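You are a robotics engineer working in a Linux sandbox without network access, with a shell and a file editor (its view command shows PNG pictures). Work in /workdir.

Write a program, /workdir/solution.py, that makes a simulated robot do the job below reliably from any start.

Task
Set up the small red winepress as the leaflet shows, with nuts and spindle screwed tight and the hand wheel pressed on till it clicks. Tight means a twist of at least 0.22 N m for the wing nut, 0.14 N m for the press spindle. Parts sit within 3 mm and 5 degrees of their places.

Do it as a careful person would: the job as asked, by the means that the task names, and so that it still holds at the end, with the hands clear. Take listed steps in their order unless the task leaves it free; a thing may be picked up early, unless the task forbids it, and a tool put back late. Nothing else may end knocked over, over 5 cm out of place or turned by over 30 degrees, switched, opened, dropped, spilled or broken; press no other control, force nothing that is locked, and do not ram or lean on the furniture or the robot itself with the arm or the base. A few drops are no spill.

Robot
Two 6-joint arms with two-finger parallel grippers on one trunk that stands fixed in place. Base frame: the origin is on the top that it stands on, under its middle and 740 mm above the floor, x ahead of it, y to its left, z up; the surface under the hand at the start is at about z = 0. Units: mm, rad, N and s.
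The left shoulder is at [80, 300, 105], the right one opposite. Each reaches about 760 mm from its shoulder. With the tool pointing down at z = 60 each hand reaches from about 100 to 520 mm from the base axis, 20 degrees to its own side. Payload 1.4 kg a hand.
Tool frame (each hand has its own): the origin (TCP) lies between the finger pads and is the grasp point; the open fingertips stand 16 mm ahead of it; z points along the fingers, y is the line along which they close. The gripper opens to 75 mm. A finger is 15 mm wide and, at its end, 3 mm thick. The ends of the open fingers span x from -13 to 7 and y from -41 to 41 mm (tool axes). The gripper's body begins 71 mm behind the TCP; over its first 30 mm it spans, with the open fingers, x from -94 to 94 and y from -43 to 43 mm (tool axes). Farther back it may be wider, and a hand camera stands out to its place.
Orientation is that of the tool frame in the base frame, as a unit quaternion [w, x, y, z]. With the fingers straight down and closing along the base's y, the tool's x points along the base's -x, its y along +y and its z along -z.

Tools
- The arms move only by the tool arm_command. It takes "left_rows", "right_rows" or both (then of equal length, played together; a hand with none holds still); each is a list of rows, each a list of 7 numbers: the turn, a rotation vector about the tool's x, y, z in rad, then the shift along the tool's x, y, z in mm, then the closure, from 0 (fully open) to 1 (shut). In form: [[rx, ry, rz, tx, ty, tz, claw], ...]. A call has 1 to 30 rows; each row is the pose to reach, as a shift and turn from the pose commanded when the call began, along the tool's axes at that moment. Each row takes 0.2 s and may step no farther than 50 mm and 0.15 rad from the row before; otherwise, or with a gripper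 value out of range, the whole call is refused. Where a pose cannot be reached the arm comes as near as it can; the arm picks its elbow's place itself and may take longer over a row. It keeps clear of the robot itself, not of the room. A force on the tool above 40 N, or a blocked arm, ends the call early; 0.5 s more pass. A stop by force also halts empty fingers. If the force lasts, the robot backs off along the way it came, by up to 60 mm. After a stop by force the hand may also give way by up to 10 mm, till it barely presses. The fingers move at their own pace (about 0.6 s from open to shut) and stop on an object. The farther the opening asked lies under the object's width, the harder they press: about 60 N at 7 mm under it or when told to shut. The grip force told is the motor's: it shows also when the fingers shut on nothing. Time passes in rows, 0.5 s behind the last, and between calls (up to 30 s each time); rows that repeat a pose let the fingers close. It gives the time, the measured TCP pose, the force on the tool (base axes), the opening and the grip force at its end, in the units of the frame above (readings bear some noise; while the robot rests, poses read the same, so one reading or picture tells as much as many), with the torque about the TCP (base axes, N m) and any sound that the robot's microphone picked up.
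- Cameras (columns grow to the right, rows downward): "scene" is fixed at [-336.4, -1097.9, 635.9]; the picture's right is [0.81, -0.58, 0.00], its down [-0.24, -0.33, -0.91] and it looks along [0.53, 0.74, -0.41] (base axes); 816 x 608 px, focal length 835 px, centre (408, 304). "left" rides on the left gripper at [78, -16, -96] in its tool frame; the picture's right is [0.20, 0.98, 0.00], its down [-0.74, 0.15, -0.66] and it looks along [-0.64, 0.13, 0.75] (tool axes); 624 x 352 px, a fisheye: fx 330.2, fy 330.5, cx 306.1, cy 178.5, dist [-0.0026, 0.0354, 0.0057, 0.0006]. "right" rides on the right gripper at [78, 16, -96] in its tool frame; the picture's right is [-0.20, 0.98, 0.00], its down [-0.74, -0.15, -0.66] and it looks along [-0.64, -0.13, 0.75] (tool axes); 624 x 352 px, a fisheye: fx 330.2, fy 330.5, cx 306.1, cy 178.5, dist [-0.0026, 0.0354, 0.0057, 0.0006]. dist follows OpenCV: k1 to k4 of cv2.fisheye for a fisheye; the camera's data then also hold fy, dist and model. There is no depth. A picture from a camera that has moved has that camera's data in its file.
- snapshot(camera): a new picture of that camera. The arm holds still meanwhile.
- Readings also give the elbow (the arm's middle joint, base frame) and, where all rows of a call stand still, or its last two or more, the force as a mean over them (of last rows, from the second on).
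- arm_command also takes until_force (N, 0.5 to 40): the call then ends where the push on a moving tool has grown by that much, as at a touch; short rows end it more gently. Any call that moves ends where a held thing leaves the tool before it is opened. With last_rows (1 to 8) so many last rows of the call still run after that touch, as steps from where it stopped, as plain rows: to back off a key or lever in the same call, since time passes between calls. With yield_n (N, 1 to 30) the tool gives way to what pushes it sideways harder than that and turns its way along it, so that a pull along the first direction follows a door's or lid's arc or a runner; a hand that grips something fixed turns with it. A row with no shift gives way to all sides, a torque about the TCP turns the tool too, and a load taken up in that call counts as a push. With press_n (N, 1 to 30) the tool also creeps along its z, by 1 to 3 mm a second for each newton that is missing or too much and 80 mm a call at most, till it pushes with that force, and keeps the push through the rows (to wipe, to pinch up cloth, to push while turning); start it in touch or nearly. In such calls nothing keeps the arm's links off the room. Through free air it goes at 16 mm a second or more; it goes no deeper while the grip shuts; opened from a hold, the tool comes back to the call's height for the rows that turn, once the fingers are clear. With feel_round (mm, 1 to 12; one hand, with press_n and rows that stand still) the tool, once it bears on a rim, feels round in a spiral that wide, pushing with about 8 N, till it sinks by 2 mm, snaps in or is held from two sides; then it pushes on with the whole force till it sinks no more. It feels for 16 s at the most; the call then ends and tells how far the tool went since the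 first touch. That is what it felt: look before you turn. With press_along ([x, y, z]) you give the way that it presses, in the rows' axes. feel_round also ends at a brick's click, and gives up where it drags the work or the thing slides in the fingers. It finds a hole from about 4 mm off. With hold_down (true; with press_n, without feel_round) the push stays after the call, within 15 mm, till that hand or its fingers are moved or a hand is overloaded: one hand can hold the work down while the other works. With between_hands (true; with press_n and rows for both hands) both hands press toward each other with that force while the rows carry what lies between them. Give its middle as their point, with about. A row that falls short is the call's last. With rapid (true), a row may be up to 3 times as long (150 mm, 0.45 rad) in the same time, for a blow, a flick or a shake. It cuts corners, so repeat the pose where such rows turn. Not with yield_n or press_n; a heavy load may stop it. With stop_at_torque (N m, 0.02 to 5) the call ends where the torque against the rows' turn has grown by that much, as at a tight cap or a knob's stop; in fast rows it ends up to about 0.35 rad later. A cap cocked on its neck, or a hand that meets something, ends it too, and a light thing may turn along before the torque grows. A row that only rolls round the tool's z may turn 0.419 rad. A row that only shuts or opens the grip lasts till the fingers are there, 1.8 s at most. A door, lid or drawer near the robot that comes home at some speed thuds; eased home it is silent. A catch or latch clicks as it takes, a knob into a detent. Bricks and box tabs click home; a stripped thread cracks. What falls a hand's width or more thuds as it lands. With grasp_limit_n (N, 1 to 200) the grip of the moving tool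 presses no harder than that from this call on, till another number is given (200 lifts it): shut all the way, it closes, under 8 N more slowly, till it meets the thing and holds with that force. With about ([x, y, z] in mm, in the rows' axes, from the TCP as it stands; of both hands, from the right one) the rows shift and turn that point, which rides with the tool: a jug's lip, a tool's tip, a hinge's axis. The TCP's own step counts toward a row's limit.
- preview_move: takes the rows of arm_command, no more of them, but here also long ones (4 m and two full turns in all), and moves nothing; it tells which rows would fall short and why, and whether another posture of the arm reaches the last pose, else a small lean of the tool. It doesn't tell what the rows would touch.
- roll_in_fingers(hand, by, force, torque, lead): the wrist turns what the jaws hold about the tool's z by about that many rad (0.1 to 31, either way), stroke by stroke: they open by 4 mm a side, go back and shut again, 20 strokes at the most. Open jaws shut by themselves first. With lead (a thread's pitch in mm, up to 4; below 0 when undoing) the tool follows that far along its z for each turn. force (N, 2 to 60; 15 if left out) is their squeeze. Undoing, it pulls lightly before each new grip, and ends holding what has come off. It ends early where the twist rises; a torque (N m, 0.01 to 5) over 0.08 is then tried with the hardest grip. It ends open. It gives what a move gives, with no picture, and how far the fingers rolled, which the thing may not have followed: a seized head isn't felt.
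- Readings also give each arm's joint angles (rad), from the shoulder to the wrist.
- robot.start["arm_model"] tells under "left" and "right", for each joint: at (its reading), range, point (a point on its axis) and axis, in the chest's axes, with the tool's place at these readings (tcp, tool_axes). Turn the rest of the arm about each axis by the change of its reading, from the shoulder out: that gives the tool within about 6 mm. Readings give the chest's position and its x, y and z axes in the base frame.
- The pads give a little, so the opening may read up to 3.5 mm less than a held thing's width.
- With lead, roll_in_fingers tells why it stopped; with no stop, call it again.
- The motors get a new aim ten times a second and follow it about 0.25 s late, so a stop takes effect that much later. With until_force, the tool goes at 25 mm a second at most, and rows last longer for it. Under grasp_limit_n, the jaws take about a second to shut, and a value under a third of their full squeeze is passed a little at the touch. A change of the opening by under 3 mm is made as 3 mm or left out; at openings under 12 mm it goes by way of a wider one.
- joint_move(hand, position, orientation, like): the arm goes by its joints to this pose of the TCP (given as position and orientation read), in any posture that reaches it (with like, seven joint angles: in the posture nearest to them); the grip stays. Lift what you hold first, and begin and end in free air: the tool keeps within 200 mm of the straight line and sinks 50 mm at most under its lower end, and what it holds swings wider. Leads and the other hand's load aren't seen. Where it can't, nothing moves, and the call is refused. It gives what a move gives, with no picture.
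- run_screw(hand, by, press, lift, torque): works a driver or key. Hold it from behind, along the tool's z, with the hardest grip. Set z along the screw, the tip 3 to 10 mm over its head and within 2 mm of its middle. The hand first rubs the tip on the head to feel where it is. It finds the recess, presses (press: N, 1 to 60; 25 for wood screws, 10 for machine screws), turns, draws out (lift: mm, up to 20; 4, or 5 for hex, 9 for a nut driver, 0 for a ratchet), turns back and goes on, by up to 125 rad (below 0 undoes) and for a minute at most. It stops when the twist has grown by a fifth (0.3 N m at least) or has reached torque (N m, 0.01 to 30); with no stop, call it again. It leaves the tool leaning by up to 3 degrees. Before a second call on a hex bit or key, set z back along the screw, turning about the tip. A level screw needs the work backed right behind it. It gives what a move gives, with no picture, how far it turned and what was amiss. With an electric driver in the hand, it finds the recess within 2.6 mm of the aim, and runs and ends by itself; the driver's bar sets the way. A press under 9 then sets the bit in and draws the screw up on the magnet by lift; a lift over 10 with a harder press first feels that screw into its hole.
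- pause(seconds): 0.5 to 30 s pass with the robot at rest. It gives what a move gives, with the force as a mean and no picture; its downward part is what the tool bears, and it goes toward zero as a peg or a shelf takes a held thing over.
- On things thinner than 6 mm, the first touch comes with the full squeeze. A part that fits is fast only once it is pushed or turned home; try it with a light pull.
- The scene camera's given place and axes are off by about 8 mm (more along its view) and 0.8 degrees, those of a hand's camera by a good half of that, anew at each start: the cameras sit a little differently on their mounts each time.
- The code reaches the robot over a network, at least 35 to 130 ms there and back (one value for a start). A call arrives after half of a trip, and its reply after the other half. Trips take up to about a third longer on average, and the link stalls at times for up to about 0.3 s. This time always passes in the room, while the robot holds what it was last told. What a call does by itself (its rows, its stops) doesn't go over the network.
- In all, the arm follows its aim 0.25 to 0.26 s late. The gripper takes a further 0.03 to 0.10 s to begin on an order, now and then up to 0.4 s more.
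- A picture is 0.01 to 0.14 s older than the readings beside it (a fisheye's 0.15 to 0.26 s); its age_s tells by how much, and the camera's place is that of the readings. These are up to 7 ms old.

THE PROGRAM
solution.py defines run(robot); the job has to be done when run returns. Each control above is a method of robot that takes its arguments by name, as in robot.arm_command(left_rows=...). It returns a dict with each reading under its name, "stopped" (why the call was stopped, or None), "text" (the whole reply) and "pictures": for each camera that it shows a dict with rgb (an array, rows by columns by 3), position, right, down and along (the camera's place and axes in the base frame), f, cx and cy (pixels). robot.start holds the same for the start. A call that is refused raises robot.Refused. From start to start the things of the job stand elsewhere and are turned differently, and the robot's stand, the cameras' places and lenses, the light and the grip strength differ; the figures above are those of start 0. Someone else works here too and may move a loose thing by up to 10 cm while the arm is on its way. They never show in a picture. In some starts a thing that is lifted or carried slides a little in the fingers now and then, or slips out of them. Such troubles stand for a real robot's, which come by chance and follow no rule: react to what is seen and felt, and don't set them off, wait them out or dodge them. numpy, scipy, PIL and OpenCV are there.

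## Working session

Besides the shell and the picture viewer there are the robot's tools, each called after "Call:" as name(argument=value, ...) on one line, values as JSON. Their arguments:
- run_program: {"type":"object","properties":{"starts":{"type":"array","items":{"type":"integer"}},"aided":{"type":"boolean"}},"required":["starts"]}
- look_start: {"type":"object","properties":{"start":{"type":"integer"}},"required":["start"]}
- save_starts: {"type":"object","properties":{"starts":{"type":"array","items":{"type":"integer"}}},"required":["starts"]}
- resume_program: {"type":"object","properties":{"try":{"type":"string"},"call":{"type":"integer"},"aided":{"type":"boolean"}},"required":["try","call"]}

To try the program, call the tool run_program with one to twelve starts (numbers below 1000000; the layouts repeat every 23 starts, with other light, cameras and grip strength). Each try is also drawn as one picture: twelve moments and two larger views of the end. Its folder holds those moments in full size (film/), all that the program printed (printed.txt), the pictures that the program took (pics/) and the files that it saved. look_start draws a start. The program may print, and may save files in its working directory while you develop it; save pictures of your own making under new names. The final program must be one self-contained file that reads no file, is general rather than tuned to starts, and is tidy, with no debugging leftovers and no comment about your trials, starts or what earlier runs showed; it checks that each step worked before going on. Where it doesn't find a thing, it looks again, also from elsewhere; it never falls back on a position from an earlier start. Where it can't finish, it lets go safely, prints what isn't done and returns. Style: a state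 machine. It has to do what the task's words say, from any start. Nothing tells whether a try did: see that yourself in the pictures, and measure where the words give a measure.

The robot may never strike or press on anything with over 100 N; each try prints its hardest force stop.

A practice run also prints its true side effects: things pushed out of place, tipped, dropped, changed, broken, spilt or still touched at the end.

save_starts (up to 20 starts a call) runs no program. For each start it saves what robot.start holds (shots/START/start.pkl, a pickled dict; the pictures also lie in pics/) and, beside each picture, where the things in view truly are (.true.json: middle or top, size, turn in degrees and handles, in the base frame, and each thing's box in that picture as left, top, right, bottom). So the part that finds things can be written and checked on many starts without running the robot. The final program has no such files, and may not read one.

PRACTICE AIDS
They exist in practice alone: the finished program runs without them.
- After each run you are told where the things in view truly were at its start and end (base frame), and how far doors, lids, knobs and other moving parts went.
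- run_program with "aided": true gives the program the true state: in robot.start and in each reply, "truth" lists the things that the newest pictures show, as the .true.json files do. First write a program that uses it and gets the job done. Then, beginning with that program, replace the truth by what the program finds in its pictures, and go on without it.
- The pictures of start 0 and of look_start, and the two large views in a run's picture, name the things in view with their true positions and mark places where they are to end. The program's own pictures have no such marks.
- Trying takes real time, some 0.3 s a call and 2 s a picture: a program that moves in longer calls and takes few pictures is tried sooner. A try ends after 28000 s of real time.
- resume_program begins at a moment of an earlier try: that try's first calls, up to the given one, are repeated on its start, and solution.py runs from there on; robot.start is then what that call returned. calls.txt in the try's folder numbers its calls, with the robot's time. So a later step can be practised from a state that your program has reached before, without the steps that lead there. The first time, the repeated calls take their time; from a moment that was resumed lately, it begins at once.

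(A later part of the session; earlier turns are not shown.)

```bash
cd /workdir && cat src/80_plans.py
```

```text
# ---------------------------------------------------------------------------
# Choosing arms, holds and postures
# ---------------------------------------------------------------------------

FINGER_EDGE = np.array([6.5, 0.0, 16.0])
THUMB_OPENING = 31.0
CLICK_FORCES = np.arange(6.0, 49, 6)


def descent(*heights):
    return shift(z=np.array(heights, float))


class Plan:
    """Which arm takes which thing by which hold, and where to: a seat, or a spot on the table."""

    def __init__(self, cost, hand, thing, twin, hold):
        self.cost, self.hand, self.thing, self.twin, self.hold = cost, hand, thing, twin, hold
        self.spot = None


class Planner:
    def __init__(self, scene, hands):
        self.scene, self.hands = scene, hands
        self.random = np.random.default_rng(0)

    def strain(self, hand, poses, opening, thing, lenient=False):
        """How awkward each row of tool poses is; infinite where one is out of reach or collides."""
        q = hand.arm.tool.joints_for(poses)
        slack, cost = joint_room(q).min(-1) + 0.03 * lenient, np.full(poses.shape[:-3], np.inf)
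        reached = slack > 0.03
        if reached.any():
            room = hand.room(q[reached].reshape(-1, 6), opening, [thing], True) + 2 * lenient
            room = room.reshape(reached.sum(), -1).min(1)
            cost[reached] = np.where(room > 0.5, 0.1 / slack[reached] + 6 / (room.clip(0) + 1), np.inf)
        return cost

    def holds(self, hand, thing, to_seat):
        """The holds in which the hand touches the part with its pads alone."""
        holds = [hold for hold in PARTS[thing.kind].holds if hold.fit_to_seat or not to_seat]
        for hold in holds:
            balls = hand_balls(hand.arm.side, hold.opening)
            if (thing.shape.distance(apply(hold.pose, balls[:, :3])) - balls[:, 3]).min() > 2:
                yield hold

    def seatings(self, hand, thing, grasp, width, seat, lenient=False):
        """The strain of putting a part into a seat, for each of the turns in which it fits."""
        part = PARTS[thing.kind]
        poses = Berth(self.scene.one(part.base), seat, part.turns[:, None]).pose(part.course) @ grasp
        return self.strain(hand, poses, width + 8, thing, lenient)

    def berth_for_load(self, hand, seat):
        """The best way into the seat for what the hand holds; None if there is none."""
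        thing = hand.arm.held
        part = PARTS[thing.kind]
        costs = self.seatings(hand, thing, inv(thing.local.value), hand.hold.width, seat, lenient=True)
        if np.isfinite(costs.min()):
            return Berth(self.scene.one(part.base), seat, part.turns[costs.argmin()])

    def pickings(self, hand, thing, pose, hold):
        """The strain of taking a part that lies at `pose`, for each of its twins."""
        part = PARTS[thing.kind]
        poses = descent(0, part.lift) @ pose @ part.twins[:, None] @ hold.pose
        level = np.abs(poses[:, 0, 2, 1]) < 0.1
        pitch = np.arccos(-poses[:, 0, 2, 2].clip(-1, 1))
        cost = np.full(len(poses), np.inf)
        usable = level & (pitch < 71 * DEG)
        if usable.any():
            cost[usable] = self.strain(hand, poses[usable], hold.opening, thing) + 1.5 * pitch[usable] ** 2
        return cost + norm(hold.pinch[:2, 3]) / 70

    def endings(self, thing, seat):
        """The arms and holds with which a part can be put into the seat, with their strain."""
        endings = [(hand, hold, self.seatings(hand, thing, hold.pose, hold.width, seat).min())
                   for hand in self.hands for hold in self.holds(hand, thing, True)]
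        return [ending for ending in endings if np.isfinite(ending[2])]

    def hardest(self, thing, seats):
        """The index of the seat that is hardest to get at; it is filled while there is most room."""
        def ease(seat):
            return sum(np.exp(-strain - 3 * hold.pitch ** 2) for _, hold, strain in self.endings(thing, seat)
                       if hold.width == PARTS[thing.kind].holds[0].width)
        return int(np.argmin([ease(seat) for seat in seats])) if len(seats) > 2 else 0

    def best_pick(self, thing, pose, endings):
        plans = [Plan(np.inf, None, thing, None, None)]
        for hand, hold, strain in endings:
            costs = self.pickings(hand, thing, pose, hold)
            plans.append(Plan(strain + costs.min(), hand, thing, PARTS[thing.kind].twins[costs.argmin()], hold))
        return min(plans, key=lambda plan: plan.cost)

    def clearance(self, thing, poses, enough):
        """The free space round a thing in each of some poses on the table."""
        skin = apply(poses, thing.shape.skin[::5])
        room = np.minimum(self.scene.distance(skin, enough, [thing]), STAND.distance(skin))
        return np.minimum(room, self.scene.bench.inset(skin) + 15).min(-1)

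    def free_spots(self, thing, rest, count):
        """Poses in which the thing could rest on the table, the roomiest first."""
        middle = apply(rest, thing.shape.middle) * [1, 1, 0]
        places = self.random.uniform((130, -600, 0), (520, 700, 0), (800, 3))
        poses = shift(*places.T) @ turn(2, self.random.uniform(-np.pi, np.pi, 800)) @ shift(*-middle) @ rest
        room = self.clearance(thing, poses, 50)
        return poses[room > 22][np.argsort(-room[room > 22], kind="stable")][:count]

    def spot_for_load(self, hand):
        """Where the hand can lay down what it holds."""
        thing = hand.arm.held
        spots = np.concatenate([self.free_spots(thing, rest @ twin, 60) for rest, _ in RESTS[thing.kind]
                                for twin in PARTS[thing.kind].twins[:4]])
        poses = hand.tool_pose(descent(0, 20) @ spots[:, None])
        costs = self.strain(hand, poses, hand.hold.opening, thing) + np.abs(poses[:, 0, 2, 1]) * 10
        if not np.isfinite(costs.min(initial=np.inf)):
            raise Trouble(f"there is no place to lay the {thing.kind} down")
        return spots[costs.argmin()]

    def detour(self, thing, endings):
        """The best way to lay a thing down elsewhere, from where it can go to its seat."""
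        starts = []
        for hand in self.hands:
            for hold in self.holds(hand, thing, False):
                costs = self.pickings(hand, thing, thing.pose, hold)
                starts += [Plan(cost, hand, thing, twin, hold) for cost, twin in zip(costs, PARTS[thing.kind].twins)]
        starts = sorted((plan for plan in starts if np.isfinite(plan.cost)), key=lambda plan: plan.cost)
        starts = [starts[k] for k in np.unique(np.geomspace(1, len(starts), 12).astype(int) - 1)] if starts else []
        best, least = None, np.inf
        endings = sorted(endings, key=lambda ending: ending[2] + ending[1].pitch ** 2)[:12]
        rest = shift(z=-apply(thing.pose, thing.shape.ends.reshape(-1, 3))[:, 2].min()) @ thing.pose
        for spot in self.free_spots(thing, rest if thing.parent else thing.pose, 120) if starts else ():
            onward = self.best_pick(thing, spot, endings).cost
            for plan in starts:
                if onward + plan.cost < least:
                    poses = descent(0, 20) @ spot @ plan.twin @ plan.hold.pose
                    cost = onward + plan.cost + self.strain(plan.hand, poses[None], plan.hold.opening, thing)[0]
                    if cost < least:
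                        best, least, plan.spot = plan, cost, spot @ plan.twin
        return best, least

    def plan(self, things, seat):
        """The next carry that takes one of the things to the seat or nearer to it; None if there is none."""
        endings = self.endings(things[0], seat)
        plan = min((self.best_pick(thing, thing.pose, endings) for thing in things), key=lambda plan: plan.cost)
        if plan.cost > 7:
            for thing in things:
                detour, cost = self.detour(thing, endings)
                if cost + 2 < plan.cost:
                    return detour
        return plan if np.isfinite(plan.cost) else None

    def hook(self, hand, thing, way):
        """The shut fingertips' poses just behind the nearest wall of a thing that is to go along `way`."""
        azimuth, pitch, roll = lattice(span(20, 20), np.arange(5, 66, 10), span(105, 15)).T * DEG
        turned = turn(2, heading(-way) + azimuth) @ turn(1, np.pi - pitch) @ turn(2, roll) @ shift(z=-16)
        balls = hand_balls(hand.arm.side, 0)[:2 * len(FINGER_BALLS)]
        fingers = apply(turned, balls[:, :3])
        lifts = shift(z=2.5 - (fingers[..., 2] - balls[:, 3]).min(1))
        places = shift(*(thing.middle * [1, 1, 0] - span(thing.shape.radius + 30, 4)[:, None] * way).T)
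        poses = places @ (lifts @ turned)[:, None]
        gaps = (thing.shape.distance(apply(inv(thing.pose) @ poses, balls[:, :3])) - balls[:, 3]).min(-1)
        behind = np.logical_or.accumulate(gaps < -1, 1) & (gaps > 4)
        return poses[np.arange(len(poses)), behind.argmax(1)][behind.any(1)], pitch[behind.any(1)]

    def drag(self, thing):
        """The hand, the hooking pose and the shift that draw a thing to where it is easier to take."""
        best, least = None, np.inf
        for hand, angle in itertools.product(self.hands, span(60, 20) * DEG):
            way = apply(turn(2, angle), unit((hand.arm.base - thing.middle) * [1, 1, 0]))
            shifts = np.arange(10, 131, 10)[:, None] * way
            room = self.clearance(thing, shift(*shifts.T) @ thing.pose, 30)
            reach = norm((thing.middle + shifts - hand.arm.base)[:, :2])
            gain = np.where(np.minimum.accumulate(room) > 2, room / 15 - np.abs(reach - 420) / 40, -np.inf)
            if np.isfinite(gain[2:].max()):
                pull = shifts[2 + gain[2:].argmax()]
                poses, pitch = self.hook(hand, thing, way)
                course = np.array([shift(z=25), np.eye(4), shift(*pull / 2), shift(*pull)]) @ poses[:, None]
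                costs = self.strain(hand, course, 0, thing) + 3 * pitch ** 2 - gain[2:].max()
                if costs.min(initial=np.inf) < least:
                    best, least = (hand, poses[costs.argmin()], pull), costs.min()
        return best

    def window(self, thing):
        """The hand, its grips and the range of bearings that give the longest strokes on a screwed part."""
        thread, axis = THREADS[thing.kind], shift(*thing.pose[:3, 3])
        best, most = None, 0
        for hand, pitch in itertools.product(self.hands, np.arange(20, 66, 5) * DEG):
            bearings = heading(thing.middle - hand.arm.base) + span(175, 5) * DEG
            grips = np.array([turn(2, (90 - pinch[1]) * DEG) @ Hold(*pinch, pitch).pose for pinch in thread.pinches])
            free = self.strain(hand, axis @ turn(2, bearings)[:, None] @ grips, thread.opening, thing) < 2.5
            for run in np.split(np.arange(len(free)), np.flatnonzero(np.diff(free)) + 1):
                score = min(len(run), 27) - 4 * pitch
                if free[run[0]] and score > most:
                    best, most = (hand, grips, bearings[run[0]], bearings[run[-1]]), score
        if not best:
            raise Trouble(f"no hand can turn the {thing.kind}")
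        return best

    def thumb(self, wheel):
        """The hand and the pose, relative to the wheel's web, in which two fingertips can press hardest."""
        azimuth, pitch = lattice(span(180, 10)[1:], np.arange(15, 61, 5)).T * DEG
        turned = turn(2, azimuth) @ turn(1, np.pi - pitch) @ shift(*-FINGER_EDGE)
        web, options = apply(wheel.pose, WEB_TOP * UP), []
        for hand in self.hands:
            poses = shift(*web) @ descent(14, -4) @ turned[:, None]
            q = hand.arm.tool.joints_for(shift(*web) @ turned)
            bend = -jacobian(hand.arm.tool.frames(q), web)[..., 2] / STIFFNESS
            force = (CLICK_FORCES * (joint_room(q[:, None] + CLICK_FORCES[:, None] * bend[:, None]) > 0.01)).max(1)
            costs = self.strain(hand, poses, THUMB_OPENING, wheel) - force / 4 + 100 * norm(bend)
            options.append((costs.min(), hand, turned[costs.argmin()]))
        cost, hand, pose = min(options, key=lambda option: option[0])
        if not np.isfinite(cost):
            raise Trouble("no hand can press on the wheel")
        return hand, pose
```

```bash
cd /workdir && cat src/85_hands.py
```

```text
# ---------------------------------------------------------------------------
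# What one hand does: taking, fitting, screwing, pressing and letting go
# ---------------------------------------------------------------------------

MOVED_ON_TABLE = np.array([5, 5, 0.2, 0.002, 0.002, 0.1])
IN_HAND = np.array([0.3, 0.15, 0.3, 0.004, 0.004, 0.006])
SLID_IN_HAND = np.array([2.5, 0.5, 2.5, 0.02, 0.08, 0.03])
LET_GO = np.array([1, 1, 1, 0.015, 0.015, 0.025])
ON_THREAD = np.array([0.2, 0.2, 0.3, 0.003, 0.003, 0.03])
CONVINCING = 0.6
ROW_STEP = np.array([2.2, 2.2, 2.2, 0.03, 0.03, 0.09, 0.6, 0.6, 0.6])
AIMS = [key(0, 0.55 * np.sqrt(k) * np.array([np.cos(2.4 * k), np.sin(2.4 * k)])) for k in range(12)]


def bearing(pose):
    return heading(pose[:3, 1]) - np.pi / 2


class Hand(Pilot):
    def __init__(self, scene, arm):
        super().__init__(scene, arm)
        self.hold = None

    @property
    def pinch(self):
        return self.arm.pose @ inv(self.hold.pose) @ self.hold.pinch

    def move_to(self, pose, speed=8, free=True):
        self.arm.follow(within_limits(self.arm.straight(pose), 0.015), speed, free)

    def settle_at(self, pose, tolerance, speed=8, point=(0, 0, 0)):
        """Moves to a pose, and again while the friction leaves a point of the tool off it."""
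        for _ in range(3):
            self.move_to(pose, speed)
            if norm((apply(self.arm.pose, point) - apply(pose, point)) * [1, 1, 0.5]) < tolerance:
                break

    def withdraw(self):
        path = self.way_out(self.arm.q)
        if len(path) > 1:
            self.run(path[1:])

    def inspect(self, thing, doubt, instead=None):
        """Tells whether a picture, from here or else from elsewhere, shows the thing where it is taken to be."""
        sights = []
        while self.scene.examine(self.arm, thing, doubt, instead=instead) < CONVINCING:
            sights.append(unit(thing.middle - self.arm.eye.pose[:3, 3]))
            q = self.viewpoint(thing.middle, 190, 50, sights) if len(sights) < 3 else None
            if q is None:
                return False
            self.travel(q)
        return True

    def look_round(self, point):
        """Pictures of the table round a point, from several sides."""
        pictures = []
        self.arm.grip(FULL_OPENING)
        for pitch in (75, 60, 60):
            q = self.viewpoint(point, 290, pitch, [unit(point - picture.eye.pose[:3, 3]) for picture in pictures])
            if q is not None:
                self.travel(q)
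                pictures.append(self.arm.still_picture())
        return pictures

    def look_everywhere(self):
        pictures = []
        for q, opening in zip(mirrored(SURVEY, self.arm.side), SURVEY_OPENINGS):
            if self.room(q[None], FULL_OPENING)[0] > WIDE - 6:
                self.arm.grip(opening)
                self.travel(q)
                pictures.append(self.arm.still_picture())
        self.park()
        return pictures

    def approach(self, thing, twin, hold):
        """Goes down to a thing with open fingers, unless the pictures on the way show that it is gone."""
        arm = self.arm
        grasp = thing.pose @ twin @ hold.pose
        top = apply(thing.pose, thing.shape.ends.reshape(-1, 3))[:, 2].max()
        arm.grip(hold.opening)
        self.travel(arm.tool.joints_for(shift(z=top + 40 - grasp[2, 3]) @ grasp))
        if self.scene.examine(arm, thing, MOVED_ON_TABLE) < CONVINCING * 0.8 ** len(thing.missed_at):
            return False
        self.move_to(shift(z=14) @ thing.pose @ twin @ hold.pose, 10)
        return self.scene.examine(arm, thing, MOVED_ON_TABLE / 3) > CONVINCING * 0.8 ** (1 + len(thing.missed_at))

    def take(self, thing, twin, hold):
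        arm, part = self.arm, PARTS[thing.kind]
        pose = thing.pose @ twin
        self.settle_at(pose @ hold.pose, 1.5, 5)
        off = six_vector(inv(pose @ hold.pinch) @ arm.pose @ inv(hold.pose) @ hold.pinch)
        arm.relax()
        arm.grip(0, part.force)
        if not hold.width - 6 < arm.opening < hold.width + 3:
            opening = arm.opening
            arm.grip(hold.opening)
            raise Trouble(f"the fingers closed to {opening:.0f} mm on the {thing.kind}")
        self.hold, arm.held, thing.missed_at = hold, thing, []
        thing.put(self.pinch @ inv(hold.pinch @ motion(off * [1, 0, 1, 0, 1, 0])), IN_HAND, arm.tool, self.pinch)
        arm.friction.expect_load(0.6)
        self.move_to(shift(z=part.lift) @ arm.pose, 6)
        self.look_at_load()

    def has_load(self):
        return self.arm.opening > self.hold.width / 3

    def look_at_load(self):
        if not self.has_load():
            raise Trouble(f"the {self.arm.held.kind} has slipped out of the fingers")
        return self.scene.examine(self.arm, self.arm.held, SLID_IN_HAND, self.pinch)

    def tool_pose(self, pose):
        """Where the tool is when its load has this pose."""
        return pose @ inv(self.arm.held.local.value)

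    def guide(self, berth, start, keys):
        """Aims the load from one key to the next; the soft arm yields to what it touches."""
        keys = np.r_[[start], keys]
        counts = (np.abs(np.diff(keys, axis=0)) / ROW_STEP).max(1).astype(int) + 2
        rows = np.concatenate([np.linspace(a, b, n + 1)[1:] for a, b, n in zip(keys, keys[1:], counts)] + [keys[-1:]])
        push = np.c_[rows[:, 6:] @ berth.frame[:3, :3].T, np.zeros((len(rows), 3))]
        q = self.arm.tool.joints_for(self.tool_pose(berth.pose(rows)))
        self.arm.send(self.arm.lead_for(q, push, self.arm.held.local.value[:3, 3]))

    def line_up(self, berth, place):
        thing = self.arm.held
        self.move_to(self.tool_pose(berth.pose(place)), 4)
        self.look_at_load()
        self.settle_at(self.tool_pose(berth.pose(place)), 0.6, 3, thing.local.value[:3, 3])

    def try_seat(self, berth, aim):
        """One try to get the load from above its seat to where it is let go."""
        thing = self.arm.held
        part = PARTS[thing.kind]
        last = part.entry[-1] + aim
        self.line_up(berth, last)
        if len(part.catch):
            self.guide(berth, last, part.catch + aim)
            if berth.offset(thing)[1] > part.rim - 1.5:
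                return False
            last = part.catch[-1] + aim
        self.guide(berth, last, part.home + aim)
        aside, above, _ = berth.offset(thing)
        return above < part.course[-1, 2] + 2.2 and (part.rim is not None or aside < 1.4)

    def insert(self, berth):
        """Carries the load to its seat and tries, aiming a little differently each time, till it is in."""
        arm, part = self.arm, PARTS[self.arm.held.kind]
        self.travel(arm.tool.joints_for(self.tool_pose(berth.pose(part.entry[0]))))
        self.look_at_load()
        for place in part.entry[1:-1]:
            self.move_to(self.tool_pose(berth.pose(place)), 6)
        for aim in AIMS:
            if self.try_seat(berth, aim * (part.rim is not None)):
                return
            arm.relax()
            self.move_to(shift(z=max(2, part.entry[-1, 2] - berth.offset(arm.held)[1])) @ arm.pose, 4, False)
        for place in part.entry[-2::-1]:
            self.move_to(self.tool_pose(berth.pose(place)), 6)
        raise Trouble(f"the {arm.held.kind} doesn't go into its seat")

    def set_down(self, spot):
        arm, thing = self.arm, self.arm.held
        self.travel(arm.tool.joints_for(self.tool_pose(shift(z=18) @ spot)))
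        self.look_at_load()
        self.move_to(self.tool_pose(shift(z=-2) @ spot), 4, False)
        self.let_go(None)
        thing.put(shift(*(thing.pose - spot)[:2, 3]) @ spot, ON_TABLE)

    def let_go(self, parent):
        arm, thing = self.arm, self.arm.held
        arm.relax()
        thing.put(thing.pose, LET_GO, parent)
        arm.held = None
        arm.grip(min(FULL_OPENING, arm.opening + 9))
        arm.friction.expect_load(0)

    def drag(self, thing, hooked, pull):
        """Draws a thing over the table with the shut fingertips."""
        arm, before = self.arm, thing.middle
        arm.grip(0, 10)
        self.travel(arm.tool.joints_for(shift(z=25) @ hooked))
        self.scene.examine(arm, thing, MOVED_ON_TABLE)
        hooked = shift(*(thing.middle - before)[:2]) @ hooked
        self.settle_at(hooked, 2, 5)
        self.move_to(shift(*pull + 8 * unit(pull)) @ hooked, 6, False)
        arm.relax()
        self.move_to(shift(*25 * UP - 6 * unit(pull)) @ arm.pose, 6, False)
        thing.put(shift(*pull) @ thing.pose, ON_TABLE)

    def press(self, wheel, thumb):
        """Presses two fingertips on the wheel's web, harder and harder, and tells whether it clicked."""
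        arm, clicked = self.arm, False
        arm.grip(THUMB_OPENING)
        self.travel(arm.tool.joints_for(shift(*apply(wheel.pose, (WEB_TOP + 14) * UP)) @ thumb))
        self.scene.examine(arm, wheel, LET_GO)
        pose = shift(*apply(wheel.pose, WEB_TOP * UP)) @ thumb
        self.settle_at(shift(z=8) @ pose, 1, 4)
        self.move_to(shift(z=-2) @ pose, 3, False)
        rows, forces = np.tile(arm.tool.joints_for(shift(z=-2) @ pose), (5, 1)), np.zeros(5)
        for force in CLICK_FORCES:
            forces = np.linspace(forces[-1], force, 6)[1:]
            arm.send(arm.lead_for(rows, np.outer(forces, [0, 0, -1, 0, 0, 0]), FINGER_EDGE))
            clicked = "click" in arm.reply["text"]
            if clicked or norm((arm.pose - pose)[:2, 3]) > 8:
                break
        arm.send(arm.lead_for(rows, np.outer(np.linspace(forces[-1], 0, 5), [0, 0, -1, 0, 0, 0]), FINGER_EDGE))
        self.move_to(shift(z=16) @ pose, 6, False)
        return clicked


class Screwing:
    """Turns a part on its thread, stroke by stroke, between the bearings `high` and `low`."""

    def __init__(self, thing, hand, grips, low, high):
        self.thing, self.hand, self.arm, self.thread = thing, hand, hand.arm, THREADS[thing.kind]
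        self.grips, self.low, self.high = grips, low, high
        self.grip, self.strokes, self.snug = None, 0, False

    axis = property(lambda self: shift(*self.thing.pose[:3, 3]))
    bearing = property(lambda self: self.low + (bearing(self.arm.pose) - self.low + 0.6) % (2 * np.pi) - 0.6)

    def take_hold(self):
        """Goes back round the part with open fingers, and pinches it as far back as it allows."""
        arm, hand, thread = self.arm, self.hand, self.thread
        period = 2 * np.pi / len(thread.twins)
        yaw = heading(self.thing.pose[:, 0])
        starts = [self.high - (self.high - yaw - (pinch[1] - 90) * DEG) % period for pinch in thread.pinches]
        grip, start = int(np.argmax(starts)), max(starts)
        arm.grip(thread.opening)
        arm.fix_aim()
        if self.grip is None:
            hand.travel(arm.tool.joints_for(shift(z=20) @ self.axis @ turn(2, start) @ self.grips[grip]))
        else:
            part = np.linspace(0, 1, 12)[1:]
            way = turn(2, self.bearing + part * (start - self.bearing)) @ between(*self.grips[[self.grip, grip]], part)
            arm.follow(arm.tool.joints_for(self.axis @ way), 42)
        if self.grip is None or self.strokes % 3 == 0 or self.snug:
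            hand.scene.examine(arm, self.thing, 3 * ON_THREAD)
        pose = self.axis @ turn(2, start) @ self.grips[grip]
        if norm((arm.pose - pose)[:3, 3]) > 2.5:
            hand.settle_at(pose, 1.5)
        arm.relax()
        arm.grip(0)
        self.grip, self.strokes = grip, self.strokes + 1
        if not max(0.5, thread.pinches[grip][2] - 6) < arm.opening < thread.pinches[grip][2] + 4:
            raise Trouble(f"the fingers closed to {arm.opening:.0f} mm on the {self.thing.kind}")
        self.held_at, self.held = self.bearing, (arm.pose, self.thing.pose)

    def screwed(self, angles):
        """The motion of the part when it is turned on from where it was pinched."""
        origin = self.held[1][:3, 3]
        return shift(z=-angles * self.thread.lead / (2 * np.pi)) @ about(origin, turn(2, -angles))

    def turn_through(self, angles, **options):
        arm = self.arm
        try:
            arm.send(arm.lead_for(arm.tool.joints_for(self.screwed(angles) @ self.held[0])), **options)
        finally:
            self.thing.put(self.screwed(self.held_at - self.bearing) @ self.held[1], ON_THREAD, self.thing.parent)

    def run_down(self):
        """A whole stroke, unless the part comes snug on the way."""
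        stroke = self.held_at - self.low
        try:
            angles = np.linspace(0, stroke, int(stroke / 0.1) + 2)
            self.turn_through(np.r_[angles[1:], stroke], stop_at_torque=self.thread.snug)
        except Trouble:
            if "torque" not in str(self.arm.reply["stopped"]):
                raise
            self.snug = True
        self.snug |= self.arm.twist > self.thread.snug

    def tighten(self):
        """Turns on in small steps, and tells whether the twist has reached its mark."""
        arm, opening, twists = self.arm, self.arm.opening, []
        for angle in np.arange(self.held_at - self.bearing, self.held_at - self.low + 0.05, 5 * DEG)[1:]:
            self.turn_through(angle - np.array([2, 0, 0]) * DEG)
            twists.append(arm.twist)
            if len(twists) > 1 and twists[-1] > self.thread.tight and twists[-2] > 0.7 * self.thread.tight:
                return True
            if abs(arm.opening - opening) > 2:
                break
        self.snug = max(twists, default=1) > 0.6 * self.thread.snug
        return False

    def let_go(self):
        self.arm.relax()
        self.arm.grip(self.thread.opening)
        self.arm.fix_aim()
        self.hand.withdraw()
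```

```bash
cd /workdir && cat src/90_job.py dev/job.py dev/rec.py dev/keep.py dev/dbg.py; cat dev/cfg.json
```

```text
# ---------------------------------------------------------------------------
# The job, as a state machine
# ---------------------------------------------------------------------------

PATIENCE = 12
MOST_STROKES = 70


class State(enum.Enum):
    SURVEY = "survey"
    CHOOSE = "choose"
    SEARCH = "search"
    DRAG = "drag"
    FETCH = "fetch"
    SET_DOWN = "set_down"
    INSERT = "insert"
    CHECK = "check"
    GRIP_THREAD = "grip_thread"
    RUN_DOWN = "run_down"
    TIGHTEN = "tighten"
    CLICK = "click"
    ADVANCE = "advance"
    RECOVER = "recover"
    FINISH = "finish"
    DONE = "done"


class Job:
    """Each state is a method that does its work, checks it and returns the next state."""

    def __init__(self, robot):
        self.scene = Scene(robot)
        self.hands = [Hand(self.scene, arm) for arm in self.scene.arms]
        self.planner = Planner(self.scene, self.hands)
        self.todo = {kind: list(part.seats) for kind, part in PARTS.items()}
        self.kind = self.seat = self.thing = self.hand = self.plan = self.berth = self.screwing = None
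        self.setbacks = 0

    def run(self, state=State.SURVEY):
        while state is not State.DONE:
            try:
                state = getattr(self, state.value)()
            except Trouble as trouble:
                print(f"{state.name}: {trouble}")
                state = State.RECOVER if state is not State.FINISH else State.DONE

    def use(self, hand):
        """Makes a hand the working one, with the other out of its way."""
        self.hand = hand
        for other in self.hands:
            if other is not hand:
                other.park()

    def setback(self, state):
        self.setbacks += 1
        return state if self.setbacks <= PATIENCE else State.FINISH

    def miss(self):
        """The thing isn't where it was taken to be."""
        self.thing.missed_at.append(self.thing.middle)
        self.thing.known = self.thing.seated = False
        return self.setback(State.SEARCH)

    def survey(self):
        self.scene.take_stock()
        return State.CHOOSE if self.scene.press.known else self.setback(State.SURVEY)

    def choose(self):
        self.kind = next((kind for kind, seats in self.todo.items() if seats), None)
        if self.kind is None:
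            return State.FINISH
        loose = [thing for thing in self.scene.all(self.kind) if not thing.seated]
        found = [thing for thing in loose if thing.known]
        self.thing = (found or loose)[0]
        if not found:
            return self.setback(State.SEARCH)
        seats = self.todo[self.kind]
        seats.insert(0, seats.pop(self.planner.hardest(self.thing, seats)))
        self.seat, self.plan = seats[0], self.planner.plan(found, seats[0])
        return State.FETCH if self.plan else self.setback(State.DRAG)

    def search(self):
        """Looks round the place where the thing was last, and then over the whole table."""
        thing = self.thing
        if thing.missed_at:
            place = thing.missed_at[-1] * [1, 1, 0]
            self.use(min(self.hands, key=lambda hand: norm(place - hand.arm.base)))
            top = TopView(self.hand.look_round(place), place[:2] + [[-200], [200]])
            if self.scene.locate(thing, top, RESTS[thing.kind]):
                return State.CHOOSE
        self.use(self.hands[0])
        top = TopView([picture for hand in self.hands for picture in hand.look_everywhere()], AREA)
        if self.scene.locate(thing, top, RESTS[thing.kind]):
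            return State.CHOOSE
        self.setbacks += 3
        return State.CHOOSE

    def drag(self):
        drag = self.planner.drag(self.thing)
        if drag is None:
            print(f"The {self.kind} is out of reach.")
            return State.FINISH
        self.use(drag[0])
        self.hand.drag(self.thing, *drag[1:])
        return self.miss()

    def fetch(self):
        plan = self.plan
        self.thing = plan.thing
        self.use(plan.hand)
        if not self.hand.approach(plan.thing, plan.twin, plan.hold):
            return self.miss()
        self.hand.take(plan.thing, plan.twin, plan.hold)
        return State.INSERT if plan.spot is None else State.SET_DOWN

    def set_down(self):
        spot, self.plan.spot = self.plan.spot, None
        self.hand.set_down(self.planner.spot_for_load(self.hand) if spot is None else spot)
        self.hand.withdraw()
        return self.setback(State.CHOOSE) if self.hand.inspect(self.thing, MOVED_ON_TABLE) else self.miss()

    def insert(self):
        self.berth = self.planner.berth_for_load(self.hand, self.seat)
        if self.berth is None:
            return State.SET_DOWN
        self.hand.insert(self.berth)
        self.hand.let_go(self.berth.base)
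        self.thing.seated = True
        return State.CHECK

    def check(self):
        """Looks whether the part that was let go sits as it should."""
        thing, part = self.thing, PARTS[self.kind]
        self.hand.withdraw()
        fastened_later = self.kind in THREADS or self.kind == "wheel"
        if not self.hand.inspect(thing, 2 * LET_GO, None if fastened_later else self.berth.pose(key(0))):
            return self.miss()
        aside, above, lean = self.berth.offset(thing)
        if aside > 2.5 or lean > 4.5 * DEG or above > (part.rim - 1 if fastened_later else 2.5):
            thing.seated = False
            raise Trouble(f"the {self.kind} is {aside:.1f} mm beside its seat, {above:.1f} mm above it "
                          f"and leans by {lean / DEG:.0f} degrees")
        if not fastened_later:
            return State.ADVANCE
        self.screwing = None
        return State.CLICK if self.kind == "wheel" else State.GRIP_THREAD

    def grip_thread(self):
        if self.screwing is None:
            self.screwing = Screwing(self.thing, *self.planner.window(self.thing))
            self.use(self.screwing.hand)
        if self.screwing.strokes > MOST_STROKES:
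            self.screwing.let_go()
            return State.FINISH
        self.screwing.take_hold()
        return State.TIGHTEN if self.screwing.snug else State.RUN_DOWN

    def run_down(self):
        self.screwing.run_down()
        if self.screwing.snug:
            return State.TIGHTEN
        self.hand.arm.relax()
        return State.GRIP_THREAD

    def tighten(self):
        if not self.screwing.tighten():
            self.hand.arm.relax()
            return State.GRIP_THREAD
        self.screwing.let_go()
        self.hand.inspect(self.thing, 3 * ON_THREAD)
        return State.ADVANCE

    def click(self):
        hand, thumb = self.planner.thumb(self.thing)
        self.use(hand)
        clicked = hand.press(self.thing, thumb)
        hand.inspect(self.thing, 2 * LET_GO, self.berth.pose(key(0)))
        if not clicked:
            raise Trouble("the wheel didn't click")
        return State.ADVANCE

    def advance(self):
        self.todo[self.kind].pop(0)
        self.setbacks, self.thing = 0, None
        return State.CHOOSE

    def recover(self):
        """Gets the working hand clear after a trouble, and goes back to the step that has to be redone."""
        if self.setback(State.RECOVER) is State.FINISH:
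            return State.FINISH
        if self.hand is None:
            return State.SURVEY
        hand, arm, thing = self.hand, self.hand.arm, self.thing
        lost = arm.held and not hand.has_load()
        if lost:
            thing.put(thing.pose, LET_GO)
            thing.known, arm.held = False, None
            arm.friction.expect_load(0)
        if arm.claw == 1 and not arm.held:
            arm.grip(arm.opening + 15)
        hand.withdraw()
        arm.fix_aim()
        if lost:
            return self.miss()
        if arm.held:
            return State.SET_DOWN if self.setbacks % 2 == 0 else State.INSERT
        return State.CHECK if thing and thing.seated else State.CHOOSE

    def finish(self):
        """Lays down what is still held, takes the hands clear and tells what isn't done."""
        left = [kind for kind, seats in self.todo.items() if seats]
        print("Not done: " + ", ".join(left) + "." if left else "The winepress is set up.")
        for hand in self.hands:
            if hand.arm.held:
                hand.set_down(self.planner.spot_for_load(hand))
            if self.scene.bench:
                hand.park()
        return State.DONE


def run(robot):
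    Job(robot).run()
# dev tail: logs, checkpoints, resume
import glob, traceback, json
CFG = json.load(open('/workdir/dev/cfg.json'))
def _wrap(cls, name, after):
    f = getattr(cls, name)
    def g(s, *a, **k):
        r = f(s, *a, **k); after(s, r, *a, **k); return r
    setattr(cls, name, g)
def _rel(b, t): return fmt(inv(b.frame) @ t.pose @ inv(b.turned))
def _F(arm): return np.array(arm.reply[arm.hand + '_force'])
_wrap(Hand, 'line_up', lambda s, r, b, p: log('  lined', _rel(b, s.arm.held), 'want', fmt(p[:6]), 'F', _F(s.arm)))
_wrap(Hand, 'guide', lambda s, r, b, a, k: log('  guided', _rel(b, s.arm.held), 'want', fmt(k[-1][:6]), 'F', _F(s.arm), 'open', s.arm.opening))
_wrap(Hand, 'try_seat', lambda s, r, b, aim: log('  try_seat', r, aim[:2]))
_wrap(Hand, 'take', lambda s, r, t, tw, h: log('  took', s.arm.hand, 'open', s.arm.opening, 'w', h.width, 'pitch', round(h.pitch / DEG), 'grip', s.arm.reply[s.arm.hand + '_grip_force']))
_wrap(Hand, 'let_go', lambda s, r, p: log('  let go'))
def _turned(s, r, angles, **k):
    log(f'   turn {angles[-1]/DEG:.0f} got {(s.held_at-s.bearing)/DEG:.0f} twist {s.arm.twist:.2f} open {s.arm.opening:.1f} z {s.thing.pose[2,3]:.1f}', 'F', _F(s.arm), 'drift', (s.arm.pose - s.screwed(s.held_at - s.bearing) @ s.held[0])[:3, 3])
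_wrap(Screwing, 'turn_through', _turned)
_wrap(Screwing, 'take_hold', lambda s, r: log(f'  stroke {s.strokes} grip {s.grip} at {(s.held_at-s.low)/DEG:.0f} open {s.arm.opening:.1f} twist {s.arm.twist:.2f}', truth(s.thing.kind, s.thing.middle)))
_read = Arm.read
KEYS = set()
def _read2(s, r):
    _read(s, r)
    new = set(r) - KEYS; KEYS.update(r)
    odd = [k for k in r if not k.startswith(('left_', 'right_', 'chest', 'left joints', 'right joints')) and k not in ('t', 'text', 'stopped', 'pictures', 'truth')]
    if odd: log('   reply', {k: r[k] for k in odd})
Arm.read = _read2
def _now(job): return max(a.reply['t'] for a in job.scene.arms)
def dev_run(job, state):
    t0 = time.time()
    while state is not State.DONE:
        if state is State.CHOOSE or state is State.CLICK or (state is State.GRIP_THREAD and job.screwing is None):
            os.makedirs('ck', exist_ok=True); save((job, state, REC.n, REC.last), f'ck/{REC.n:04d}.pkl')
            if job.kind in CFG.get('stop_after', []) and not job.todo[job.kind]: state = State.FINISH
        if state not in (State.GRIP_THREAD, State.RUN_DOWN):
            log(state.name, job.kind, f't {_now(job):.0f} real {time.time()-t0:.0f} cpu {time.process_time():.0f}')
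        was = state
        try:
            state = getattr(job, state.value)()
        except Trouble as trouble:
            print(f'[{REC.n}] {state.name}: {trouble}'); log('TROUBLE', state.name, trouble)
            state = State.RECOVER if state is not State.FINISH else State.DONE
        if was is State.CHOOSE and state is State.FETCH:
            p = job.plan; log(f' plan {job.kind} {p.hand.arm.hand} cost {p.cost:.1f} w {p.hold.width} pitch {p.hold.pitch/DEG:.0f} spot {p.spot is not None} seat', fmt(job.seat))
        if was is State.CHECK and job.thing and job.berth:
            log('  sits', _rel(job.berth, job.thing), truth(job.kind, job.thing.middle))
        if job.setbacks > CFG.get('patience', 99) and state is not State.DONE and was is not State.FINISH: state = State.FINISH
    print(f'calls {REC.n} t {_now(job):.0f} real {time.time()-t0:.0f} cpu {time.process_time():.0f}')
def _mark(r): return (r.get('t'), str(r.get('left_joint angles')), str(r.get('right_joint angles')))
_put = Recorder.put
def _put2(s, name, k, r):
    _put(s, name, k, r)
    if isinstance(r, dict): s.last = _mark(r)
Recorder.put = _put2
def run(robot):
    robot = Recorder(robot)
    try:
        if robot.start.get('t', 1) > 0.5:
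            job, state, robot.n, _ = restore('/workdir/runs/' + CFG['resume'][str(START)], robot)
            for a in job.scene.arms: a.robot = robot
        else: job, state = Job(robot), State.SURVEY
        dev_run(job, state)
    except Exception:
        print(f'[{robot.n}] CRASH', traceback.format_exc()[-900:])
import pickle, time, os, sys
np.set_printoptions(precision=2, suppress=True, linewidth=200)
class Recorder:
    def __init__(s, robot):
        s.r = robot; s.start = robot.start; s.Refused = robot.Refused; s.n = 0; s.truths = []; globals()['REC'] = s; s.f = open('log.pkl', 'wb'); s.put('start', {}, robot.start); s.wait = 0
    def put(s, name, k, r):
        if isinstance(r, dict) and r.get('pictures'):
            r = {**r, 'pictures': {c: {**p, 'rgb': cv2.imencode('.png', p['rgb'], [cv2.IMWRITE_PNG_COMPRESSION, 1])[1]} for c, p in r['pictures'].items()}}
        pickle.dump((name, k, r), s.f); s.f.flush()
    def __getattr__(s, name):
        def call(**k):
            s.n += 1; t = time.time()
            try: r = getattr(s.r, name)(**k)
            except s.Refused as e:
                s.put(name, k, str(e)); print('REFUSED', name, e); raise
            s.wait += time.time() - t
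            s.put(name, k, r)
            if r.get('truth'): s.truths = s.truths[-5:] + [r['truth']]
            if r.get('stopped'): print('STOPPED', s.n, name, r['stopped'])
            return r
        return call
import pickle, io
def _names():
    g = globals(); m = {id(v): ('g', k) for k, v in g.items() if isinstance(v, (type, Shape))}
    m.update({id(v): ('s', k) for k, v in SHAPES.items()})
    m.update({id(v): ('p', k) for k, v in g.get('PARTS', {}).items()}); return m
def save(obj, path):
    m = _names()
    class P(pickle.Pickler):
        def persistent_id(s, o):
            if type(o).__name__ in ('Recorder', 'Replay', 'Fake') : return ('r', 0)
            return m.get(id(o))
    with open(path, 'wb') as f: P(f).dump(obj)
def restore(path, robot=None):
    class U(pickle.Unpickler):
        def persistent_load(s, p): return robot if p[0] == 'r' else {'g': globals(), 's': SHAPES, 'p': globals().get('PARTS')}[p[0]][p[1]]
    with open(path, 'rb') as f: return U(f).load()
# dev helpers: overlays of every examined picture, checkpoints
def _crop(im, cx, cy, w, h, z, lab='', gain=1.0):
    M = np.float32([[z, 0, -(cx - w / 2) * z + (z - 1) / 2], [0, z, -(cy - h / 2) * z + (z - 1) / 2]])
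    o = cv2.warpAffine(im, M, (int(w * z), int(h * z)), flags=cv2.INTER_CUBIC)
    return np.ascontiguousarray((255 * (o / 255.) ** (1 / gain)).astype(np.uint8)[..., ::-1])
LOGF = None
def log(*a):
    global LOGF
    LOGF = LOGF or open('dev.txt', 'w')
    print(f'[{REC.n}]', *a, file=LOGF, flush=True)
def fmt(T):
    v = six_vector(T) if np.ndim(T) == 2 else T
    return '(' + ' '.join(f'{x:.1f}' for x in v[:3]) + ' | ' + ' '.join(f'{x/DEG:.1f}' for x in v[3:]) + ')'
_snap = Arm.snapshot
def _snapshot(s, eye=None):
    global LAST
    LAST = _snap(s, eye); return LAST
Arm.snapshot = _snapshot
def overlay(sc, pic, name):
    im = _crop(pic.rgb, 312, 176, 624, 352, 2, gain=1.25)
    for sg in sc.sightings([pic], sc.parts(), 2):
        if sg.edges.count:
            for u, v in (sg.edges.uv + .5) * 2 - .5: cv2.rectangle(im, (int(u), int(v)), (int(u) + 1, int(v) + 1), (0, 255, 0), -1)
    cv2.putText(im, f'{REC.n} {name}', (330, 60), 0, .8, (0, 255, 255), 2); os.makedirs('ov', exist_ok=True)
    cv2.imwrite(f'ov/{REC.n:04d}.jpg', im, [cv2.IMWRITE_JPEG_QUALITY, 90])
_exam = Scene.examine
def _examine(s, arm, thing, *a, **k):
    l0, t0 = thing.local.value, arm.pose; r = _exam(s, arm, thing, *a, **k)
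    log(f' examine {thing.kind} sup {r:.2f} moved', fmt(inv(l0) @ thing.local.value), 'tool', fmt(inv(t0) @ arm.pose)); overlay(s, LAST, thing.kind); return r
Scene.examine = _examine
def truth(kind, near):
    for r in reversed(REC.truths):
        L = [t for t in r if kind in t['name'].split()[-1]]
        if L:
            t = min(L, key=lambda t: norm(np.array(t['centre']) - near)); return t['centre'], t['yaw'], t['tilt']
START = int(os.getcwd().split('start')[-1].split('_')[0])
{"patience": 4}
```

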